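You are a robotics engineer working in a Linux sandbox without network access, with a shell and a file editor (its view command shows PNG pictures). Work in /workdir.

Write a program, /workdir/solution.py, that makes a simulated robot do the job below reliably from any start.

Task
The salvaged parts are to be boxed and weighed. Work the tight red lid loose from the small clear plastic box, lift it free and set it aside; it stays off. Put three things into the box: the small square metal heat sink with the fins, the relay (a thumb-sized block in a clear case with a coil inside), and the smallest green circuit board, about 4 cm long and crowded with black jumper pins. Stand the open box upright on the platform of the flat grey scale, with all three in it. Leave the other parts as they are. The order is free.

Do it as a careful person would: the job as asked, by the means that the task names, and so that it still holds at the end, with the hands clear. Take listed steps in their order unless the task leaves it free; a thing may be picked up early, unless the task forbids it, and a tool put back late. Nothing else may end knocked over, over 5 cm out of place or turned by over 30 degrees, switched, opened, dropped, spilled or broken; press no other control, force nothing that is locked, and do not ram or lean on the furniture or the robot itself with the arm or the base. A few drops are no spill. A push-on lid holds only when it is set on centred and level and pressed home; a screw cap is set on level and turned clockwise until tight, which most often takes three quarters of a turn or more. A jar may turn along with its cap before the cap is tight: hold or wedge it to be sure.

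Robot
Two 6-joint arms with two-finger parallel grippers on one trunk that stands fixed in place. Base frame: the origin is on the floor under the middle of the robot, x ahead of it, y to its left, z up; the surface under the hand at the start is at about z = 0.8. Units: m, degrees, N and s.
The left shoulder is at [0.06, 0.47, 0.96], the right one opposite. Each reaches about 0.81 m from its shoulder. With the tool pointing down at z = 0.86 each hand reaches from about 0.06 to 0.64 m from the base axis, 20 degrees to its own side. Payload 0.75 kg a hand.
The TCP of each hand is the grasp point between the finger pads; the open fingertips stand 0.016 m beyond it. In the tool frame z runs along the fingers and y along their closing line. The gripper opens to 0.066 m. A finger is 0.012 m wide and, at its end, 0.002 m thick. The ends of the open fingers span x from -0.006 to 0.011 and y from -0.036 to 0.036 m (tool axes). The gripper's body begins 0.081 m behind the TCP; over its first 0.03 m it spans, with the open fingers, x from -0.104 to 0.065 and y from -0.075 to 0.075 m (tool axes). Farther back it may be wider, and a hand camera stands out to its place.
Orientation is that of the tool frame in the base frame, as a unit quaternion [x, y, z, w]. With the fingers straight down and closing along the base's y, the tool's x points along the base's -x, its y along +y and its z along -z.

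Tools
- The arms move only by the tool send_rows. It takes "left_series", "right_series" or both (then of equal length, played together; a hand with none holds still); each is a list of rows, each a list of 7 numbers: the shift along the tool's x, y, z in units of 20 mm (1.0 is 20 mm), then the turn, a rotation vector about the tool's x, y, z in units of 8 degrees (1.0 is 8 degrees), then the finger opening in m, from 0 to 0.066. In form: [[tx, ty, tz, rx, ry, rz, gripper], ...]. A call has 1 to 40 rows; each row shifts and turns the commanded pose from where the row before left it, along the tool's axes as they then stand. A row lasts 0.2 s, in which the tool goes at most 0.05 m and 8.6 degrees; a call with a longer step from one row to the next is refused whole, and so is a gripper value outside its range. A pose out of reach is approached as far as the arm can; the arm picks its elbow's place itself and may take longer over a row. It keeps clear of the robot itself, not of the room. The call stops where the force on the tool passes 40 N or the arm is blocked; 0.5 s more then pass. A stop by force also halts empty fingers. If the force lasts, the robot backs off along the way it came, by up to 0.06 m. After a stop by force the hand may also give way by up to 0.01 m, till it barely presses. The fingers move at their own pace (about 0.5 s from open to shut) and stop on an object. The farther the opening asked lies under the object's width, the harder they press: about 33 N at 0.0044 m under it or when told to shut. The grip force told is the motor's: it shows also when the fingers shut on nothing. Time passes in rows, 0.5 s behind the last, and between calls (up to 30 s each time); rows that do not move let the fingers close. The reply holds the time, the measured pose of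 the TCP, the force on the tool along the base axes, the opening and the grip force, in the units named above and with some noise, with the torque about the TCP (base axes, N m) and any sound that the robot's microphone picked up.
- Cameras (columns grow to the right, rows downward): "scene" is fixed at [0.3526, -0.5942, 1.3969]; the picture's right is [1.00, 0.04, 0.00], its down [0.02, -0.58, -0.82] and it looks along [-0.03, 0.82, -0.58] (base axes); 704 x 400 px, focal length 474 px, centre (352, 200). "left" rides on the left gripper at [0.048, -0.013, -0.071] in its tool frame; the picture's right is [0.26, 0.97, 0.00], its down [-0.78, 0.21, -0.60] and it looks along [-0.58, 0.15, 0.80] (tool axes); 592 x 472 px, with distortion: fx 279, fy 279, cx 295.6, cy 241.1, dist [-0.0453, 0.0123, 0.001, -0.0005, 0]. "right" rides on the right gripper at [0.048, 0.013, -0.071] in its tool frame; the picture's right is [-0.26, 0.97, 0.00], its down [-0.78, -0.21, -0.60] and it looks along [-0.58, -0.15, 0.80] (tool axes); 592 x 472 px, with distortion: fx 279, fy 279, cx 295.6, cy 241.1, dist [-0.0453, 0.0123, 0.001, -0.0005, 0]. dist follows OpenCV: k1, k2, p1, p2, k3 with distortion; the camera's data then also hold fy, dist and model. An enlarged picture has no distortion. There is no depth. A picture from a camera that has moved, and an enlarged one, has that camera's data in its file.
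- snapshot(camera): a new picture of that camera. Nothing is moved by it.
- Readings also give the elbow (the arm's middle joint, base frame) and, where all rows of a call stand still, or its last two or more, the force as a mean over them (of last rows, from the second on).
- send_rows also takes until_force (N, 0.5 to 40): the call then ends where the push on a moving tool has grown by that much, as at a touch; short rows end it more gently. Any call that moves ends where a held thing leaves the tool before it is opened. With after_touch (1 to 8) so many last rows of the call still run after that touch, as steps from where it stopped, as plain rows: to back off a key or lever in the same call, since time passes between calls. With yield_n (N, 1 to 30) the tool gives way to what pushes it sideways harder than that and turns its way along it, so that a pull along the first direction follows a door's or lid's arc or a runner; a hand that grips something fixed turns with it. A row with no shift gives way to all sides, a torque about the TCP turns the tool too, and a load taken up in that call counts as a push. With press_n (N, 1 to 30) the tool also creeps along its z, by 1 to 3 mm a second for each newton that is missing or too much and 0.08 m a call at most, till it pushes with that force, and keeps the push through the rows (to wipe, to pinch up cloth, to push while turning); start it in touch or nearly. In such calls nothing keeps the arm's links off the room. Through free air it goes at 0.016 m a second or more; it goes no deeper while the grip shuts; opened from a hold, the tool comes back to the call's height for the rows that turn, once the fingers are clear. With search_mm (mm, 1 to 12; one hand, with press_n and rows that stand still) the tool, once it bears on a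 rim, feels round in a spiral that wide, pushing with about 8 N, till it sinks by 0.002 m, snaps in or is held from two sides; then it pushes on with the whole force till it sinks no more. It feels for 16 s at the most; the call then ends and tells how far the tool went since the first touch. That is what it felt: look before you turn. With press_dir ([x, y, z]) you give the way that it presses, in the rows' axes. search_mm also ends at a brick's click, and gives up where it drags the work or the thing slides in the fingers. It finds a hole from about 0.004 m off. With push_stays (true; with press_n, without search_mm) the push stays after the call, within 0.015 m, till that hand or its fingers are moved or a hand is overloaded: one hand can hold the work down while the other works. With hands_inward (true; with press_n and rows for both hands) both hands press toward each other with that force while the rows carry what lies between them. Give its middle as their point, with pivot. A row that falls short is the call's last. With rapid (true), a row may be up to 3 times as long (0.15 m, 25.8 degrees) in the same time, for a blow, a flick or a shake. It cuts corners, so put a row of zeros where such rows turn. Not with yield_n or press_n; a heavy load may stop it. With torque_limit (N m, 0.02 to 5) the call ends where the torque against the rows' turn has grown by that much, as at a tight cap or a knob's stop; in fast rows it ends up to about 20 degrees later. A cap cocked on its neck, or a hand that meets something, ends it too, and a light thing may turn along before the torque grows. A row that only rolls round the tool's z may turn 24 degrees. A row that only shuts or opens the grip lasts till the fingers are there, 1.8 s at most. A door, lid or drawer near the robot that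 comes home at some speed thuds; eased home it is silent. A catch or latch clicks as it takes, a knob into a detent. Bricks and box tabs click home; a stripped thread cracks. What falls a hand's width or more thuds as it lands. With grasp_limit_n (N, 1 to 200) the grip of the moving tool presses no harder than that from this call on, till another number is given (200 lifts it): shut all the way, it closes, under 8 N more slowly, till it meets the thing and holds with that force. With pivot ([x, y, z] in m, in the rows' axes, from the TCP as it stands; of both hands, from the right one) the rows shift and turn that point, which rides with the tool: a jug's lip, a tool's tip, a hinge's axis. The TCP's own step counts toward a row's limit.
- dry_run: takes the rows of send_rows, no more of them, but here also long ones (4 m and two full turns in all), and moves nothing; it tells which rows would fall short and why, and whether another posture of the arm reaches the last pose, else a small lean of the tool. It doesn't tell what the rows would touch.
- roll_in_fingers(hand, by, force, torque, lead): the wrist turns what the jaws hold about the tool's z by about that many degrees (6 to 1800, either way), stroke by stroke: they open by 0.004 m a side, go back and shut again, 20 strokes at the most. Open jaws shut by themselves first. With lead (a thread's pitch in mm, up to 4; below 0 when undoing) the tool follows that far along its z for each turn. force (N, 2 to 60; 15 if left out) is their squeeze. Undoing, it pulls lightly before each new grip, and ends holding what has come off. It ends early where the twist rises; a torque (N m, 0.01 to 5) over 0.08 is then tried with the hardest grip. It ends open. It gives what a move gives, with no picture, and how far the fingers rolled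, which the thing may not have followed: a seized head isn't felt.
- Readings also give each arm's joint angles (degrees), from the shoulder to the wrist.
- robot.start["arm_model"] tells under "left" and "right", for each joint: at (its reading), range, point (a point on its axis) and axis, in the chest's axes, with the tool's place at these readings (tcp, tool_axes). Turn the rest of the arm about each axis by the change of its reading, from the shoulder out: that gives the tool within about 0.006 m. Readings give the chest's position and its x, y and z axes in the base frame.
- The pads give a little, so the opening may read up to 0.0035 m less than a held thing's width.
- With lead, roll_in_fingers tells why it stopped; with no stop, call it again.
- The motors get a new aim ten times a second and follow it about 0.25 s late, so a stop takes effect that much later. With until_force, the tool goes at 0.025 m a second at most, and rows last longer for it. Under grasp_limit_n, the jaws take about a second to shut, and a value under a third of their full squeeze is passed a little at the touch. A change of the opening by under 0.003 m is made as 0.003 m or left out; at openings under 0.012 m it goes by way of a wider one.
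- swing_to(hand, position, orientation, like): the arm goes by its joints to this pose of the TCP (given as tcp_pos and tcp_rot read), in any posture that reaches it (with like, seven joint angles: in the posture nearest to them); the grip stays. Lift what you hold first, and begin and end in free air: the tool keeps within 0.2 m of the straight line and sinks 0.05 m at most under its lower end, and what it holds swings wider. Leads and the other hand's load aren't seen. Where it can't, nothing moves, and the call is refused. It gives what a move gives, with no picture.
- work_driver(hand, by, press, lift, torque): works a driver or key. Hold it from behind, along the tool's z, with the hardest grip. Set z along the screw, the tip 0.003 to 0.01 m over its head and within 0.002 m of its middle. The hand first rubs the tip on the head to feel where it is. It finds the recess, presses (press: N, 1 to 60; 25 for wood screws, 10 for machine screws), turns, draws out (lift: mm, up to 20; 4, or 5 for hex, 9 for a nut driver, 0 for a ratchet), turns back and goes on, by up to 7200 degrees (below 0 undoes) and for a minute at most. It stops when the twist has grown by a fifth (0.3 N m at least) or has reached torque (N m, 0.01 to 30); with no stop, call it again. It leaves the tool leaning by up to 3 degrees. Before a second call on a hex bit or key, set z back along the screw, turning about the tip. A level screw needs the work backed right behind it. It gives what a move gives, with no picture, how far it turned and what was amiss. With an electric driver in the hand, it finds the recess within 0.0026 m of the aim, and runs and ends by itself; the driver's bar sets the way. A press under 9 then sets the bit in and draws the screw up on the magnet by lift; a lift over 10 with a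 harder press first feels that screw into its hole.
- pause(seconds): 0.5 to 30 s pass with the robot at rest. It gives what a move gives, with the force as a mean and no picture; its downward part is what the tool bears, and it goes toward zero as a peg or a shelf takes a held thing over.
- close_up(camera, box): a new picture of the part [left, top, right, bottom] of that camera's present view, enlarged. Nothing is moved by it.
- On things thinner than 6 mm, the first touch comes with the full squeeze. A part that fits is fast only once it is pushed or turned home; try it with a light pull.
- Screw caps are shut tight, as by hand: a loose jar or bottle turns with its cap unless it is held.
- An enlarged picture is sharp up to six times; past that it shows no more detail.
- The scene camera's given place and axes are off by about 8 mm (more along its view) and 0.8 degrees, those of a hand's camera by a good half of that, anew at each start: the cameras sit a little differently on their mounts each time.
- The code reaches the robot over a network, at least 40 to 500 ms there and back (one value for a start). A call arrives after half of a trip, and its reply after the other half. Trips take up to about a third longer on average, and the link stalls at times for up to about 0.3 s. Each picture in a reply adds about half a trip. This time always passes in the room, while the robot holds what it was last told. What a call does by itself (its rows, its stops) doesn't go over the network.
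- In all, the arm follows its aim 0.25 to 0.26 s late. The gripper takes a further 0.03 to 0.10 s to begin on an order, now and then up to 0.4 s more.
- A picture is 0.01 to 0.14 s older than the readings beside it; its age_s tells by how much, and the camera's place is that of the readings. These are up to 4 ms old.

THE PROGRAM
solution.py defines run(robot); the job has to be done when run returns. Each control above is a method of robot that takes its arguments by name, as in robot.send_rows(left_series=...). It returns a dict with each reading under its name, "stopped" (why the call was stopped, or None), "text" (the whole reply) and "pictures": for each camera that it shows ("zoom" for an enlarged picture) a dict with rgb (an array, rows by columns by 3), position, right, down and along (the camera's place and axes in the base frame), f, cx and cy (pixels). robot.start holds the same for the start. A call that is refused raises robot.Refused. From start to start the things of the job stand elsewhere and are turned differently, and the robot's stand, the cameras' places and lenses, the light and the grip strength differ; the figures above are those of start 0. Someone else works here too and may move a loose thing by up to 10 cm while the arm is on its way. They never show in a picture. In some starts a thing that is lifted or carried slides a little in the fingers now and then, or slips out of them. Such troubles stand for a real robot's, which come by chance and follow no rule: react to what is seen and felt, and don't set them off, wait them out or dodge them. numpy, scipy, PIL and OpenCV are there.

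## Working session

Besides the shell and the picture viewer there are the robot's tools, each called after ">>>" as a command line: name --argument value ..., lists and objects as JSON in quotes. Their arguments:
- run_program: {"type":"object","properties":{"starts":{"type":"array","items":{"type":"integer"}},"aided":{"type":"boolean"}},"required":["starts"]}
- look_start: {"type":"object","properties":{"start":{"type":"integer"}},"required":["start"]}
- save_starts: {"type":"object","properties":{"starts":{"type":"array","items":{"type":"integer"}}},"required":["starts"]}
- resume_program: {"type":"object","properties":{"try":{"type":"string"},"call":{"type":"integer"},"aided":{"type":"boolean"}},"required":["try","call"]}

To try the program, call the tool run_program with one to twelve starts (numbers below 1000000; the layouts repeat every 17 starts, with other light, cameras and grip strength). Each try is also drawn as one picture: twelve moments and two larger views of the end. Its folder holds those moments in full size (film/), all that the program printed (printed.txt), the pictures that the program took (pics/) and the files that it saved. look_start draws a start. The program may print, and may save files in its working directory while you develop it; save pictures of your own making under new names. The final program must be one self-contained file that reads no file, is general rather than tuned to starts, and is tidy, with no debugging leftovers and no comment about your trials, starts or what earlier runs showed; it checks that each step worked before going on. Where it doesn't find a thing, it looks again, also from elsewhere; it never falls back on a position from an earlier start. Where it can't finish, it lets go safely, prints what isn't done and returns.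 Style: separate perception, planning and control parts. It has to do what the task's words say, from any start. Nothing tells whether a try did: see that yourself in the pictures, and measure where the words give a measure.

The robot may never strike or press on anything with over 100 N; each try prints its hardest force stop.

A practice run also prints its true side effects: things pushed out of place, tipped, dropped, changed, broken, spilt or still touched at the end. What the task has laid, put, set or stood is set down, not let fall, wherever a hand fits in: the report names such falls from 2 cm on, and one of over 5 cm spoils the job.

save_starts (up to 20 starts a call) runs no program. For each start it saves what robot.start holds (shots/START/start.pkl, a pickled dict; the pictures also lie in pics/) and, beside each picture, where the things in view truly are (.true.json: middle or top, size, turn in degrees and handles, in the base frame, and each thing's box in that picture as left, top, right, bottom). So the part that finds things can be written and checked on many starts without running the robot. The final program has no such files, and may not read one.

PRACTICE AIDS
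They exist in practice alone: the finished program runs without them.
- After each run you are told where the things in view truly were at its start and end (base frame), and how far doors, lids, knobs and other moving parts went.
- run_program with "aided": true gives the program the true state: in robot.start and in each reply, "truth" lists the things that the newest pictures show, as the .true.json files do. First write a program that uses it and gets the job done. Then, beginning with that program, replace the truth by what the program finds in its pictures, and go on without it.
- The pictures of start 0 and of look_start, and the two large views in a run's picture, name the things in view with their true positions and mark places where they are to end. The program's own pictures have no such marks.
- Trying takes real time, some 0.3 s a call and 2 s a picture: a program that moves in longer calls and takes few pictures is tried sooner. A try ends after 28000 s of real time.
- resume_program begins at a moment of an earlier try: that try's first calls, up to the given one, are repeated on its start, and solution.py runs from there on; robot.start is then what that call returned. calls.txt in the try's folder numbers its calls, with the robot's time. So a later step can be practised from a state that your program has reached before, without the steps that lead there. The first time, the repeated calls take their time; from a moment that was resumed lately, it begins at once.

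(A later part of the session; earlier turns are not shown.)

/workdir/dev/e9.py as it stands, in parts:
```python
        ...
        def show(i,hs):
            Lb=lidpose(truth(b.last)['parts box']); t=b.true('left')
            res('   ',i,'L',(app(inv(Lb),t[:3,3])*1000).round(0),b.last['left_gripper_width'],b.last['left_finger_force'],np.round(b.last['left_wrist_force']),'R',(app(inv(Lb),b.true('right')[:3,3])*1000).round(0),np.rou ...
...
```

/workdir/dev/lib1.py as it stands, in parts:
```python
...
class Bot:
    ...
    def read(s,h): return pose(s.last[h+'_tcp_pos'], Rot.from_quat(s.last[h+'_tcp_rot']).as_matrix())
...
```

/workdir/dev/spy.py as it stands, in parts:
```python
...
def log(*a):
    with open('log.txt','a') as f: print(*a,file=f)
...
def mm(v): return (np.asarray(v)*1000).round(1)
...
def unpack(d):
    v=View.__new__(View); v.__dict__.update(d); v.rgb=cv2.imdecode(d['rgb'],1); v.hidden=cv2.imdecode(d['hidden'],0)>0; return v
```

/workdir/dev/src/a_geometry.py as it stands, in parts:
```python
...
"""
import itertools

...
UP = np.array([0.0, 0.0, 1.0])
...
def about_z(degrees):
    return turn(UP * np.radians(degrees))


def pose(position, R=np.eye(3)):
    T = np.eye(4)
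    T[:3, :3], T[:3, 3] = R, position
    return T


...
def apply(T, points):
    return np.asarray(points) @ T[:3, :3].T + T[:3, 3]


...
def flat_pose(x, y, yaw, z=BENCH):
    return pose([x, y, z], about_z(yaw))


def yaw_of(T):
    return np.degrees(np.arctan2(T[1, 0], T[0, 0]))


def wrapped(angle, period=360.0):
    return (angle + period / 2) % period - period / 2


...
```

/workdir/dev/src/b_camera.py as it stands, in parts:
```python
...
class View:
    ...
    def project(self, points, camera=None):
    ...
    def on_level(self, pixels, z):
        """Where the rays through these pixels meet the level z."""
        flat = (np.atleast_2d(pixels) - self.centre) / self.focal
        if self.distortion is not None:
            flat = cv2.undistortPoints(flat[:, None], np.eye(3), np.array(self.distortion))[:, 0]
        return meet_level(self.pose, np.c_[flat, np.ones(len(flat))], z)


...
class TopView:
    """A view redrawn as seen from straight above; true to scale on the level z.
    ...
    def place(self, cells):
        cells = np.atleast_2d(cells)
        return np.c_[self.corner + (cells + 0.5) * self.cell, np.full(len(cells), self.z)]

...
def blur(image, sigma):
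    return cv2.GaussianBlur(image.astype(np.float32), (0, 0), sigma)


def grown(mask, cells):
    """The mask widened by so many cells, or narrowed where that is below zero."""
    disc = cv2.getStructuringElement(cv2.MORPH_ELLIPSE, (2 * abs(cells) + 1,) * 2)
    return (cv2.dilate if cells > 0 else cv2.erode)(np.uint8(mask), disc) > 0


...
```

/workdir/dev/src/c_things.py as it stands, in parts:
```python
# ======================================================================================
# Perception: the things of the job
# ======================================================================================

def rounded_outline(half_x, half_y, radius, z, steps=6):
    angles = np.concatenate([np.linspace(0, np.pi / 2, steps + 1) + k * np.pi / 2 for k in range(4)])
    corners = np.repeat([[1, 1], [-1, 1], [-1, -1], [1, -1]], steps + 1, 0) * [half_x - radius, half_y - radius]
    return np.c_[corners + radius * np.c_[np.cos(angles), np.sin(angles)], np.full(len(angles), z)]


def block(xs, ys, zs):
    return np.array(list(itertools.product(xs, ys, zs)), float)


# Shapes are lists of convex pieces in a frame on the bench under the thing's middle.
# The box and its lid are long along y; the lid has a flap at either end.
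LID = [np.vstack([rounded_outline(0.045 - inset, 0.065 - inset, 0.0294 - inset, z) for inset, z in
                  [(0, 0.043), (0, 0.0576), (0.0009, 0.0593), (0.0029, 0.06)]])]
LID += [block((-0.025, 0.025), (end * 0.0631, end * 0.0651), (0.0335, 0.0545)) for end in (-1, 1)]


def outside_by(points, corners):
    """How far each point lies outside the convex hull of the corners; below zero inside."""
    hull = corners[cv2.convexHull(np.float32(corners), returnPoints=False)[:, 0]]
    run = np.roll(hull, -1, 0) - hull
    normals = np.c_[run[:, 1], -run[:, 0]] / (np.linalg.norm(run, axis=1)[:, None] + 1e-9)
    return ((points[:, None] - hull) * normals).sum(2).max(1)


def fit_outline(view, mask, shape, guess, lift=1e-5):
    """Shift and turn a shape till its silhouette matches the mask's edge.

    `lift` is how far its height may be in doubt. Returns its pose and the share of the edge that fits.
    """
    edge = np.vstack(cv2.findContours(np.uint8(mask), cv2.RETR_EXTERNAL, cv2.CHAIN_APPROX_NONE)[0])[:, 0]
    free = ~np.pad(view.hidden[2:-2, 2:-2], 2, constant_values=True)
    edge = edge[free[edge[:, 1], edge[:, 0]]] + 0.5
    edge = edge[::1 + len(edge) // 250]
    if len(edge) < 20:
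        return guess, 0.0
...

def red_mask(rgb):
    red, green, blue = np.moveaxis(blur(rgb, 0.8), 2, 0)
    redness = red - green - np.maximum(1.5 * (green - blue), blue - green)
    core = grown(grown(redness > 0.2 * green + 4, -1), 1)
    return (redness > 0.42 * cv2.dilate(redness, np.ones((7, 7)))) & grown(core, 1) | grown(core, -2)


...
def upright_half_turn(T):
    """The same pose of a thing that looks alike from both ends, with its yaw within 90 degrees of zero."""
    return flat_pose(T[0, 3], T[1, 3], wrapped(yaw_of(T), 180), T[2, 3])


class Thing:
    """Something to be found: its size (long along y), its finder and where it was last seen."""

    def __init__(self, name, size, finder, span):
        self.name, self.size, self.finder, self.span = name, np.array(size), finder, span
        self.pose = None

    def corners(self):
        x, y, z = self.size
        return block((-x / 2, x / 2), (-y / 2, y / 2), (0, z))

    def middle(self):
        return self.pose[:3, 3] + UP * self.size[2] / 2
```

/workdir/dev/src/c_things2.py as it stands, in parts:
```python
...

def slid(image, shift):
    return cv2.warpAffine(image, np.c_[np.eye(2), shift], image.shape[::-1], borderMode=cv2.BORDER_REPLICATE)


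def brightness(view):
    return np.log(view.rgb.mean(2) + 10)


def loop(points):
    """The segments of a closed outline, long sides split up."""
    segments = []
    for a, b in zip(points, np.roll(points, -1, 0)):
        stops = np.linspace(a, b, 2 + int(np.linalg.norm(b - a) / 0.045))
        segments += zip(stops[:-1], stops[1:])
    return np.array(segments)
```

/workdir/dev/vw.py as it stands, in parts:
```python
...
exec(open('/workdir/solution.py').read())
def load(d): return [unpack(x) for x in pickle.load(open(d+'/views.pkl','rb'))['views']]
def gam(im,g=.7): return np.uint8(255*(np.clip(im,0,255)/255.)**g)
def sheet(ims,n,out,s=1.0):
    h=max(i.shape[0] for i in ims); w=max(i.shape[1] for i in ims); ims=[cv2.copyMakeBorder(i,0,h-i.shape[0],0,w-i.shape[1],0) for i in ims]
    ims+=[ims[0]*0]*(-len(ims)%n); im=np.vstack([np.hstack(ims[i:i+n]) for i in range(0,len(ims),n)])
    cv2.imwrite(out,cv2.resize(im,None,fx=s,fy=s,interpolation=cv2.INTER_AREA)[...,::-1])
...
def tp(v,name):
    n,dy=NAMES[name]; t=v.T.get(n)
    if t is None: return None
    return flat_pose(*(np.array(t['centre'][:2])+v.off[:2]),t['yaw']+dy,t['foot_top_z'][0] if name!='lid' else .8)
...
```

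```bash
cd /workdir && python3 - <<'E'
import os
s=open('dev/src/c_things.py').read(); t=open('dev/src/c_things2.py').read(); os.remove('dev/src/c_things2.py')
new='''

# ======================================================================================
# Perception: matching shapes
# ======================================================================================

def rounded_outline(half_x, half_y, radius, z, steps=6):
    angles = np.concatenate([np.linspace(0, np.pi / 2, steps + 1) + k * np.pi / 2 for k in range(4)])
    corners = np.repeat([[1, 1], [-1, 1], [-1, -1], [1, -1]], steps + 1, 0) * [half_x - radius, half_y - radius]
    return np.c_[corners + radius * np.c_[np.cos(angles), np.sin(angles)], np.full(len(angles), z)]


def rectangle(half_x, half_y, z):
    return np.array([[half_x, half_y, z], [-half_x, half_y, z], [-half_x, -half_y, z], [half_x, -half_y, z]])


def block(xs, ys, zs):
    return np.array(list(itertools.product(xs, ys, zs)), float)


def corners_of(size):
    """The corners of a block that stands with its middle over the origin."""
    return block((-0.5, 0.5), (-0.5, 0.5), (0, 1)) * size


def segments(points, longest=0.045):
    """The straight pieces of a line through these points."""
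    pieces = []
    for a, b in zip(points, points[1:]):
        stops = np.linspace(a, b, 2 + int(np.linalg.norm(b - a) / longest))
        pieces += zip(stops, stops[1:])
    return np.array(pieces)


def loop(points, longest=0.045):
    return segments(np.vstack([points, points[:1]]), longest)


'''
a=s.index('def outside_by'); b=s.index('def red_mask')
new+=s[a:b]
new+='''def slid(image, shift):
    return cv2.warpAffine(image, np.c_[np.eye(2), shift], image.shape[::-1], borderMode=cv2.BORDER_REPLICATE)


class Lines:
    """How clearly each pixel of a view lies on a line of each direction, from 0 to 1."""

    ANGLES = np.arange(12) * np.pi / 12

    def __init__(self, view, middle):
        self.view = view
        self.per_metre = view.focal / np.linalg.norm(middle - view.pose[:3, 3])
        self.maps = None

    def steps(self, image, half):
        """Take steps in the image as lines; one of `half` counts as half clear."""
        sigma = max(1.0, 0.0004 * self.per_metre)
        dy, dx = np.gradient(blur(image, sigma) * 2.5 * sigma)
        strengths = np.maximum([abs(dy * np.cos(a) - dx * np.sin(a)) - 1.5 * abs(dx * np.cos(a) + dy * np.sin(a))
                                for a in self.ANGLES], 0)
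        return self.keep(strengths / (strengths + half), 0.25)

    def streaks(self, image, half, wanted):
        """Take lone thin streaks that are higher than both their sides as lines, within the wanted area."""
        width = max(1.6, 0.001 * self.per_metre)
        smooth, maps = blur(image, width / 2), []
        for a in self.ANGLES:
            along = np.array([np.cos(a), np.sin(a)]) * width
            line = sum(slid(smooth, k * along) for k in (-2, -1, 0, 1, 2)) / 5
            across = 1.3 * along[::-1] * [1, -1]
            strength = np.maximum(line - np.maximum(slid(line, across), slid(line, -across)), 0) * wanted
            clear = strength / (strength + half)
            maps.append(clear - blur(clear, 3 * width))
        return self.keep(np.array(maps), 0.1)

    def keep(self, maps, unseen):
        maps = np.where(self.view.hidden, unseen, maps)[:, 1:-1, 1:-1]
        self.maps = np.pad(maps, [(0, 0), (1, 1), (1, 1)], constant_values=unseen).astype(np.float32)
        return self

    def widened(self, slack):
        size = 2 * int(slack * self.per_metre) + 1
        return np.array([cv2.dilate(plane, np.ones((size, size))) for plane in self.maps])

    def support(self, frame, places, maps):
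        """The mean of the maps along a wire frame's segments at each place, given as (x, y, yaw)."""
        cos, sin = np.cos(places[:, 2:]), np.sin(places[:, 2:])
        x, y, z = frame.reshape(-1, 3).T
        ends = np.stack([places[:, :1] + cos * x - sin * y, places[:, 1:2] + sin * x + cos * y, z + 0 * cos], 2)
        pixels = self.view.project(ends.reshape(-1, 3)).reshape(len(places), -1, 2, 2)
        run = pixels[:, :, 1] - pixels[:, :, 0]
        direction = np.round(np.arctan2(run[..., 1], run[..., 0]) / self.ANGLES[1]).astype(int) % len(self.ANGLES)
        total = 0
        for share in (0.125, 0.375, 0.625, 0.875):
            spots = np.clip(pixels[:, :, 0] + run * share, 0, np.array(maps.shape[:0:-1]) - 1).astype(int)
            total = total + maps[direction, spots[..., 1], spots[..., 0]] / 4
        lengths = np.linalg.norm(frame[:, 1] - frame[:, 0], axis=1)
        return total @ lengths / lengths.sum()

    def search(self, frame, middle, reach, period=180):
        """The best pose of a wire frame on the level of `middle` and within reach of it, and its support."""
        frame = frame + UP * middle[2]
        step = np.r_[[np.linalg.norm(frame[..., :2], axis=2).max() / 9] * 2, np.radians(10)]
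        offsets = np.arange(-reach, reach + step[0] / 2, step[0])
        spots = middle[:2] + np.array(list(itertools.product(offsets, offsets)))
        pixels = self.view.project(np.c_[spots, np.full(len(spots), frame[..., 2].mean())])
        spots = spots[((pixels > 0) & (pixels < self.view.rgb.shape[1::-1])).all(1)]
        if not len(spots):
            return None, 0.0
        maps = self.widened(0.7 * step[0])
        layers = [np.c_[spots, np.full(len(spots), yaw)] for yaw in np.radians(np.arange(0, period, 10))]
        scores = np.concatenate([self.support(frame, layer, maps) for layer in layers])
        places, best = np.vstack(layers), []
        for _ in range(16):
            best.append(places[scores.argmax()])
            scores[(abs(places - best[-1]) < 1.5 * step).all(1)] = 0
        around = np.array(list(itertools.product(range(-2, 3), repeat=3)))
        for finer in (2, 4, 9, 20):
            maps = self.widened(0.7 * step[0] / finer)
            nearby = [place + around * step / finer for place in best]
            best = [near[self.support(frame, near, maps).argmax()] for near in nearby]
        scores = self.support(frame, np.array(best), (self.maps + self.widened(0.0006)) / 2)
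        x, y, yaw = best[scores.argmax()]
        return flat_pose(x, y, np.degrees(yaw), middle[2]), scores.max()


# ======================================================================================
# Perception: the things of the job
# ======================================================================================
# A thing's frame lies under its middle, on whatever it stands on; its longer side runs along y.
# A finder looks within `reach` of `middle`, on that level, and returns a sighting or None.

Sighting = collections.namedtuple("Sighting", "pose size")

LID_SIZE = np.array([0.09, 0.13, 0.06])
BOX_SIZE = np.array([0.082, 0.122, 0.053])
SCALE_SIZE = np.array([0.17, 0.22, 0.018])
HEAT_SINK_SIZE = np.array([0.04, 0.04, 0.014])
RELAY_SIZE = np.array([0.026, 0.033, 0.021])
BOARD_SIZE = np.array([0.027, 0.039, 0.019])
PAN = np.array([0, 0.018, 0.018])

# The lid as it sits on the box: its body and a flap at either end.
LID = [np.vstack([rounded_outline(0.045 - inset, 0.065 - inset, 0.0294 - inset, z) for inset, z in
                  [(0, 0.043), (0, 0.0576), (0.0009, 0.0593), (0.0029, 0.06)]])]
LID += [block((-0.025, 0.025), (end * 0.0631, end * 0.0651), (0.0335, 0.0545)) for end in (-1, 1)]
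RIM = loop(rounded_outline(0.041, 0.061, 0.025, 0.052, 3))
SCALE_TOP = np.vstack([loop(rounded_outline(0.085, 0.11, 0.02, 0.018, 2), 0.08),
                       loop(rectangle(0.0305, 0.012, 0.018) - [0, 0.086, 0])])
FINS = np.vstack([segments(np.array([[x + side, -0.0215, 0.014], [x + side, 0.0215, 0.014]]), 0.03)
                  for x in np.linspace(-0.01925, 0.01925, 8) for side in (-0.00075, 0.00075)])


def brightness(view):
    return np.log(view.rgb.mean(2) + 10)


def tints(view):
    """How much yellower and how much greener than red each pixel is, whatever its brightness."""
    red, green, blue = np.moveaxis(np.log(blur(view.rgb, 0.7) + 15), 2, 0)
    return (red + green) / 2 - blue, green - red


'''
a=s.index('def red_mask'); b=s.index('class Thing')
new+=s[a:b]
new+='''def find_box(view, middle, reach):
    found, support = Lines(view, middle + UP * 0.05).steps(brightness(view), 0.03).search(RIM, middle, reach)
    SC.append(support)
    return Sighting(upright_half_turn(found), BOX_SIZE) if support > 0.55 else None


def find_scale(view, middle, reach):
    """The scale, with its display towards -y."""
    found, support = Lines(view, middle).steps(brightness(view), 0.06).search(SCALE_TOP, middle, reach, 360)
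    SC.append(support)
    return Sighting(found, SCALE_SIZE) if support > 0.5 else None


def find_heat_sink(view, middle, reach):
    found, support = Lines(view, middle).steps(brightness(view), 0.06).search(FINS, middle, reach)
    SC.append(support)
    return Sighting(found, HEAT_SINK_SIZE) if support > 0.5 else None


def find_relay(view, middle, reach):
    """The relay, by the yellowish edges of its clear case; it may lie on any side."""
    yellow, green = tints(view)
    light = brightness(view) > np.percentile(brightness(view), 70)
    gaudy = (yellow - np.median(yellow[light]) > 0.45) | (abs(green - np.median(green[light])) > 0.2)
    lines = Lines(view, middle).streaks(yellow, 0.006, ~grown(gaudy, 3))
    end = rectangle(0.0124, 0.01, -0.016)
    case = np.vstack([loop(end), np.stack([end, end * [1, 1, -1]], 1)])
    options = []
    for axes, pins in (([0, 2, 1], 0), ([1, 2, 0], 0), ([1, 0, 2], 0)):
        size = RELAY_SIZE[[0, 2, 1]][axes]
        found, support = lines.search(case[..., axes] + UP * size[2] / 2, middle, reach, 360)
        options.append((support, Sighting(found, size)))
    support, sighting = max(options, key=lambda option: option[0])
    SC.append(support)
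    return sighting if support > 0.4 else None


def find_board(view, middle, reach):
    """The small board: a patch of green that its plate just holds, with nothing green around."""
    top = TopView(view, middle, reach + 0.04, middle[2] + 0.009, 0.001)
    red, green, blue = np.moveaxis(blur(top.rgb, 0.6) + 6, 2, 0)
    is_green = top.seen & (green > 1.35 * red) & (green > 1.35 * blue)
    ground = top.seen & ~is_green & ((blue > 1.25 * red) | (green > 1.2 * np.median(green[is_green].tolist() or [0])))
    x, y = np.mgrid[-35:36, -35:36][::-1] / 1000
    best = (0, None)
    for yaw in range(0, 180, 3):
        across, along = np.tensordot(about_z(-yaw)[:2, :2], [x, y], 1)
        beyond = np.maximum(abs(across) - BOARD_SIZE[0] / 2, abs(along) - BOARD_SIZE[1] / 2)
        inside = np.clip(0.5 - beyond / 0.001, 0, 1)
        around = (1 - inside) * (beyond < 0.008)
        score = (cv2.filter2D(np.float32(is_green), -1, inside - 3 * around)
                 - cv2.filter2D(np.float32(ground), -1, 0.3 * inside)) / inside.sum()
        _, most, _, cell = cv2.minMaxLoc(score[40:-39, 40:-39])
        if most > best[0]:
            best = (most, flat_pose(*top.place(np.add(cell, 40))[0, :2], yaw, middle[2]))
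    SC.append(best[0])
    return Sighting(best[1], BOARD_SIZE) if best[0] > 0.08 else None


SC = []


'''+s[s.index('class Thing'):]
open('dev/src/c_things.py','w').write(new.lstrip('\n').join(['\n\n','']) if 0 else new)
p='dev/src/a_geometry.py'; s=open(p).read(); s=s.replace('import itertools','import collections\nimport itertools'); open(p,'w').write(s)
E
head -5 dev/src/c_things.py; tail -c 200 dev/src/b_camera.py | od -c | tail -3
dev/mk.sh dev/spy.py dev/stub.py
cat > dev/ev.py <<'E'
# ev.py name stage-substring runs...   evaluates a finder on saved views
exec(open('/workdir/dev/vw.py').read())
import glob
name=sys.argv[1]; F={'box':find_box,'scale':find_scale,'heat sink':find_heat_sink,'relay':find_relay,'circuit board':find_board}[name]
for r in sorted(sum([glob.glob(g) for g in sys.argv[3:]],[])):
    o=r[-8:]; t=time.time(); n=0
    for i,v in enumerate(load(r)):
        if not __import__('re').search(sys.argv[2],v.stage): continue
        T=tp(v,name)
        if T is None: continue
        if name=='relay': T=T@flat_pose(0,-.003,0,0)
        f=F(v,T[:3,3]+[.013,-.009,0],.1); n+=1
        o+=' |%d %.2f '%(i,SC[-1])+('-' if f is None else '%.1f %.1f %.0f'%(*mm(f.pose[:2,3]-T[:2,3]),wrapped(yaw_of(f.pose)-yaw_of(T),{'scale':360,'heat sink':90}.get(name,180))))
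    print(o,' t%.1f'%((time.time()-t)/max(n,1)),flush=True)
E
R='runs/03[23]_*'; python3 dev/ev.py box 'find:box|weigh$|box_part:[a-z ]*$' "$R"; python3 dev/ev.py scale find:scale "$R"; python3 dev/ev.py 'heat sink' pick:heat "$R"; python3 dev/ev.py relay pick:relay "$R"; python3 dev/ev.py 'circuit board' pick:circ "$R"
```

```text
# ======================================================================================
# Perception: matching shapes
# ======================================================================================
0000260   n       r   a   n   g   e   (   l   e   n   (   m   o   d   e
0000300   l   s   )   )   ]  \n  \n  \n
0000310
_start13 |19 0.85 -0.9 -0.4 1 |22 0.54 - |23 0.83 -0.5 -0.0 1 |26 0.68 1.3 -0.5 0 |27 0.85 -0.5 -0.4 1 |30 0.69 1.3 -0.7 3 |31 0.84 -0.0 -0.0 1 |33 0.77 -0.7 -0.0 1 |34 0.37 - |35 0.53 -  t0.2
start100 |19 0.79 -1.6 0.6 0 |22 0.71 -0.5 -0.0 0 |23 0.79 -0.9 1.0 0 |27 0.69 -0.5 -0.0 0 |28 0.79 -0.9 0.4 -0 |31 0.80 -0.8 -0.0 -0 |32 0.78 -0.9 1.0 0 |34 0.82 -1.3 -0.0 0 |35 0.72 0.7 0.4 -1  t0.2
start101 |19 0.87 -0.1 1.3 -1 |22 0.69 0.8 1.4 -0 |23 0.88 0.1 2.2 0 |26 0.46 - |27 0.87 -0.5 1.3 -1 |30 0.46 - |31 0.87 -0.1 1.4 -1 |33 0.78 -0.5 -0.8 -2 |34 0.74 -3.5 1.0 -2  t0.2
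start103 |19 0.80 -0.5 1.0 0 |22 0.72 -0.3 0.3 -1 |23 0.80 -0.5 1.0 1 |26 0.45 - |27 0.83 -0.5 0.4 1 |30 0.66 -0.8 0.6 0 |31 0.81 -0.5 0.8 1 |33 0.88 -0.9 -0.8 0 |34 0.70 3.0 -0.8 -0  t0.2
start109 |19 0.79 -0.5 -0.8 0 |22 0.75 1.1 -1.3 -0 |23 0.79 -0.9 -0.8 -1 |26 0.61 1.3 -1.0 -4 |27 0.83 -1.6 -0.5 -0 |30 0.53 - |31 0.84 -0.9 -0.5 -0 |33 0.79 -0.6 0.5 0 |34 0.76 -4.6 0.3 -1  t0.2
start114 |19 0.40 - |22 0.47 - |23 0.49 - |26 0.47 - |27 0.43 - |30 0.57 0.7 7.5 -0 |31 0.48 - |33 0.66 -30.8 -103.9 -78 |34 0.00 -  t0.1
start116 |19 0.89 -1.3 -1.0 -1 |22 0.67 1.5 -1.0 -1 |23 0.74 0.2 -1.4 -4 |26 0.59 1.2 -0.4 -2  t0.2
_start13 |32 0.60 1.1 -2.0 0  t0.4
start100 |33 0.66 0.2 0.0 0  t0.3
start101 |32 0.57 -2.7 0.7 -0  t0.4
start103 |32 0.62 0.2 -0.7 0  t0.3
start109 |32 0.62 -3.1 0.7 -1  t0.3
start114 |32 0.59 -0.5 0.0 0  t0.3
start116  t0.2
_start13 |20 0.82 -1.0 -0.4 -0 |21 0.84 -0.3 -0.4 0  t0.5
start100 |29 0.82 0.1 0.5 -0 |30 0.75 -0.1 0.5 -0  t0.5
start101 |28 0.83 0.8 1.1 -0 |29 0.81 -1.4 2.3 0  t0.5
start103 |28 0.85 -1.3 0.9 0 |29 0.83 -1.2 0.3 0  t0.5
start109 |28 0.87 2.7 -0.4 -1 |29 0.86 3.4 -0.9 -1  t0.5
start114 |28 0.82 1.7 -0.1 0 |29 0.73 1.5 0.5 0  t0.5
start116  t0.2
_start13 |24 0.58 -1.6 0.3 1 |25 0.49 -0.5 -0.2 -0  t1.8
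start100 |20 0.61 -0.3 -0.8 1 |21 0.36 -  t1.9
start101 |20 0.62 -0.6 1.2 -0 |21 0.53 -0.7 1.2 -1  t1.9
start103 |20 0.59 -0.4 0.4 0 |21 0.37 -  t1.8
start109 |20 0.58 -0.5 -2.7 0 |21 0.41 1.3 -3.1 -2  t1.8
start114 |20 0.52 -1.8 1.0 1 |21 0.55 -1.4 0.4 2  t1.9
start116 |20 0.61 -1.0 -2.7 -1 |21 0.51 -1.3 -1.9 -2  t1.8
_start13 |28 0.23 -1.5 0.5 0 |29 0.21 1.5 -0.5 3  t0.4
start100 |24 0.25 -1.5 -0.5 0 |25 0.22 -0.5 -1.5 -1 |26 0.27 -0.5 -1.5 -1  t0.4
start101 |24 0.20 0.5 1.5 -1 |25 0.21 1.5 2.5 2  t0.4
start103 |24 0.28 -1.5 0.5 -1 |25 0.26 -1.5 0.5 2  t0.4
start109 |24 0.28 1.5 -1.5 -1 |25 0.29 3.5 -2.5 -1  t0.4
start114 |24 0.29 -1.5 0.5 -1 |25 0.28 -0.5 0.5 -1  t0.4
start116 |24 0.29 -0.5 -2.5 -3 |25 0.24 0.5 -3.5 -3  t0.4
```

```bash
cd /workdir && cat > dev/neg.py <<'E'
exec(open('/workdir/dev/vw.py').read())
import glob,re
FS={'box':find_box,'scale':find_scale,'heat sink':find_heat_sink,'relay':find_relay,'circuit board':find_board}
out={k:[] for k in FS}; pos={k:[] for k in FS}
last=[None]
_s=Lines.search
for r in sorted(sum([glob.glob(g) for g in sys.argv[2:]],[])):
    for i,v in enumerate(load(r)):
        if not re.search(sys.argv[1],v.stage): continue
        c=v.on_level(np.array(v.rgb.shape[1::-1])*[.5,.42],.801)[0]
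        for name,F in FS.items():
            T=tp(v,name)
            f=F(v,c,.13)
            if f is None: out[name].append((round(SC[-1],2),r[-3:],i,'-'))
            elif T is None or np.linalg.norm(f.pose[:2,3]-T[:2,3])>.012: out[name].append((round(SC[-1],2),r[-3:],i,'FALSE'))
            else: pos[name].append(round(SC[-1],2))
for k in FS: print(k,'neg',*['%.2f:%s:%d%s'%x for x in sorted(out[k],reverse=True)[:12]],'\n   pos',*sorted(pos[k])[:12])
E
time python3 dev/neg.py 'find:' 'runs/03[23]_start1[03]*' 'runs/033_start116'
```

```text
box neg 0.65:101:16FALSE 0.62:t13:17FALSE 0.62:116:20FALSE 0.61:116:17FALSE 0.61:116:16FALSE 0.61:103:16FALSE 0.60:t13:16FALSE 0.60:109:16FALSE 0.60:101:17FALSE 0.60:100:17FALSE 0.59:103:20FALSE 0.59:103:17FALSE 
   pos 0.69 0.69 0.78 0.79 0.79 0.8 0.8 0.8 0.8 0.81 0.81 0.81
scale neg 0.52:116:16FALSE 0.51:103:16FALSE 0.50:t13:17- 0.50:103:17- 0.50:101:17- 0.49:t13:16- 0.49:116:17- 0.48:109:17- 0.48:100:17- 0.47:100:16- 0.46:109:16- 0.45:101:16- 
   pos 0.52 0.55 0.59 0.59 0.61
heat sink neg 0.74:t13:24FALSE 0.73:103:20FALSE 0.72:100:20FALSE 0.70:101:34FALSE 0.68:101:31FALSE 0.66:109:31FALSE 0.64:109:34FALSE 0.63:t13:35FALSE 0.61:t13:17FALSE 0.60:116:16FALSE 0.59:101:17FALSE 0.57:116:17FALSE 
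   pos 0.61 0.63 0.65 0.73 0.81 0.82 0.82 0.82 0.85 0.87
relay neg 0.37:101:28- 0.35:t13:35- 0.35:103:34- 0.35:100:35- 0.34:t13:27- 0.33:109:28- 0.33:101:34- 0.32:103:28- 0.31:t13:20- 0.31:103:24- 0.30:t13:28- 0.30:100:29- 
   pos 0.41 0.42 0.43 0.46 0.48 0.48 0.5 0.51 0.56 0.58 0.59 0.59
circuit board neg 0.19:109:17FALSE 0.18:t13:35FALSE 0.15:109:20FALSE 0.10:109:34FALSE 0.08:116:23- 0.02:116:19- 0.00:t13:32- 0.00:t13:27- 0.00:t13:24- 0.00:t13:23- 0.00:t13:20- 0.00:t13:19- 
   pos 0.09 0.11 0.11 0.15 0.16 0.16 0.16 0.17 0.18 0.18 0.19 0.2
real	4m17.783s
user	6m45.796s
sys	0m4.868s
```

```bash
cd /workdir && cat > dev/show.py <<'E'
# show.py run:index:name ...
exec(open('/workdir/dev/vw.py').read())
import glob
FS={'box':find_box,'scale':find_scale,'hs':find_heat_sink,'rl':find_relay,'jb':find_board}
ims=[]
for a in sys.argv[1:]:
    r,i,n=a.split(':'); v=unpack(pickle.load(open(sorted(glob.glob('runs/*start'+r))[-1]+'/views.pkl','rb'))['views'][int(i)]); im=gam(v.rgb)
    if n:
        c=v.on_level(np.array(v.rgb.shape[1::-1])*[.5,.42],.801)[0]; f=FS[n](v,c,.13)
        if f is not None:
            for z in(0,f.size[2]): lines(im,v,apply(f.pose,rectangle(*f.size[:2]/2,z)))
    im[grown(v.hidden,1)&~v.hidden]=0,255,255
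    cv2.putText(im,a,(4,16),0,.55,(255,255,0),1); ims.append(im)
sheet(ims,3,'/tmp/a.png',.8)
E
python3 dev/show.py 109:17:jb 109:20:jb 116:20:box 116:16:scale 13:24:hs 101:28:rl
```

```text
(no output)
```

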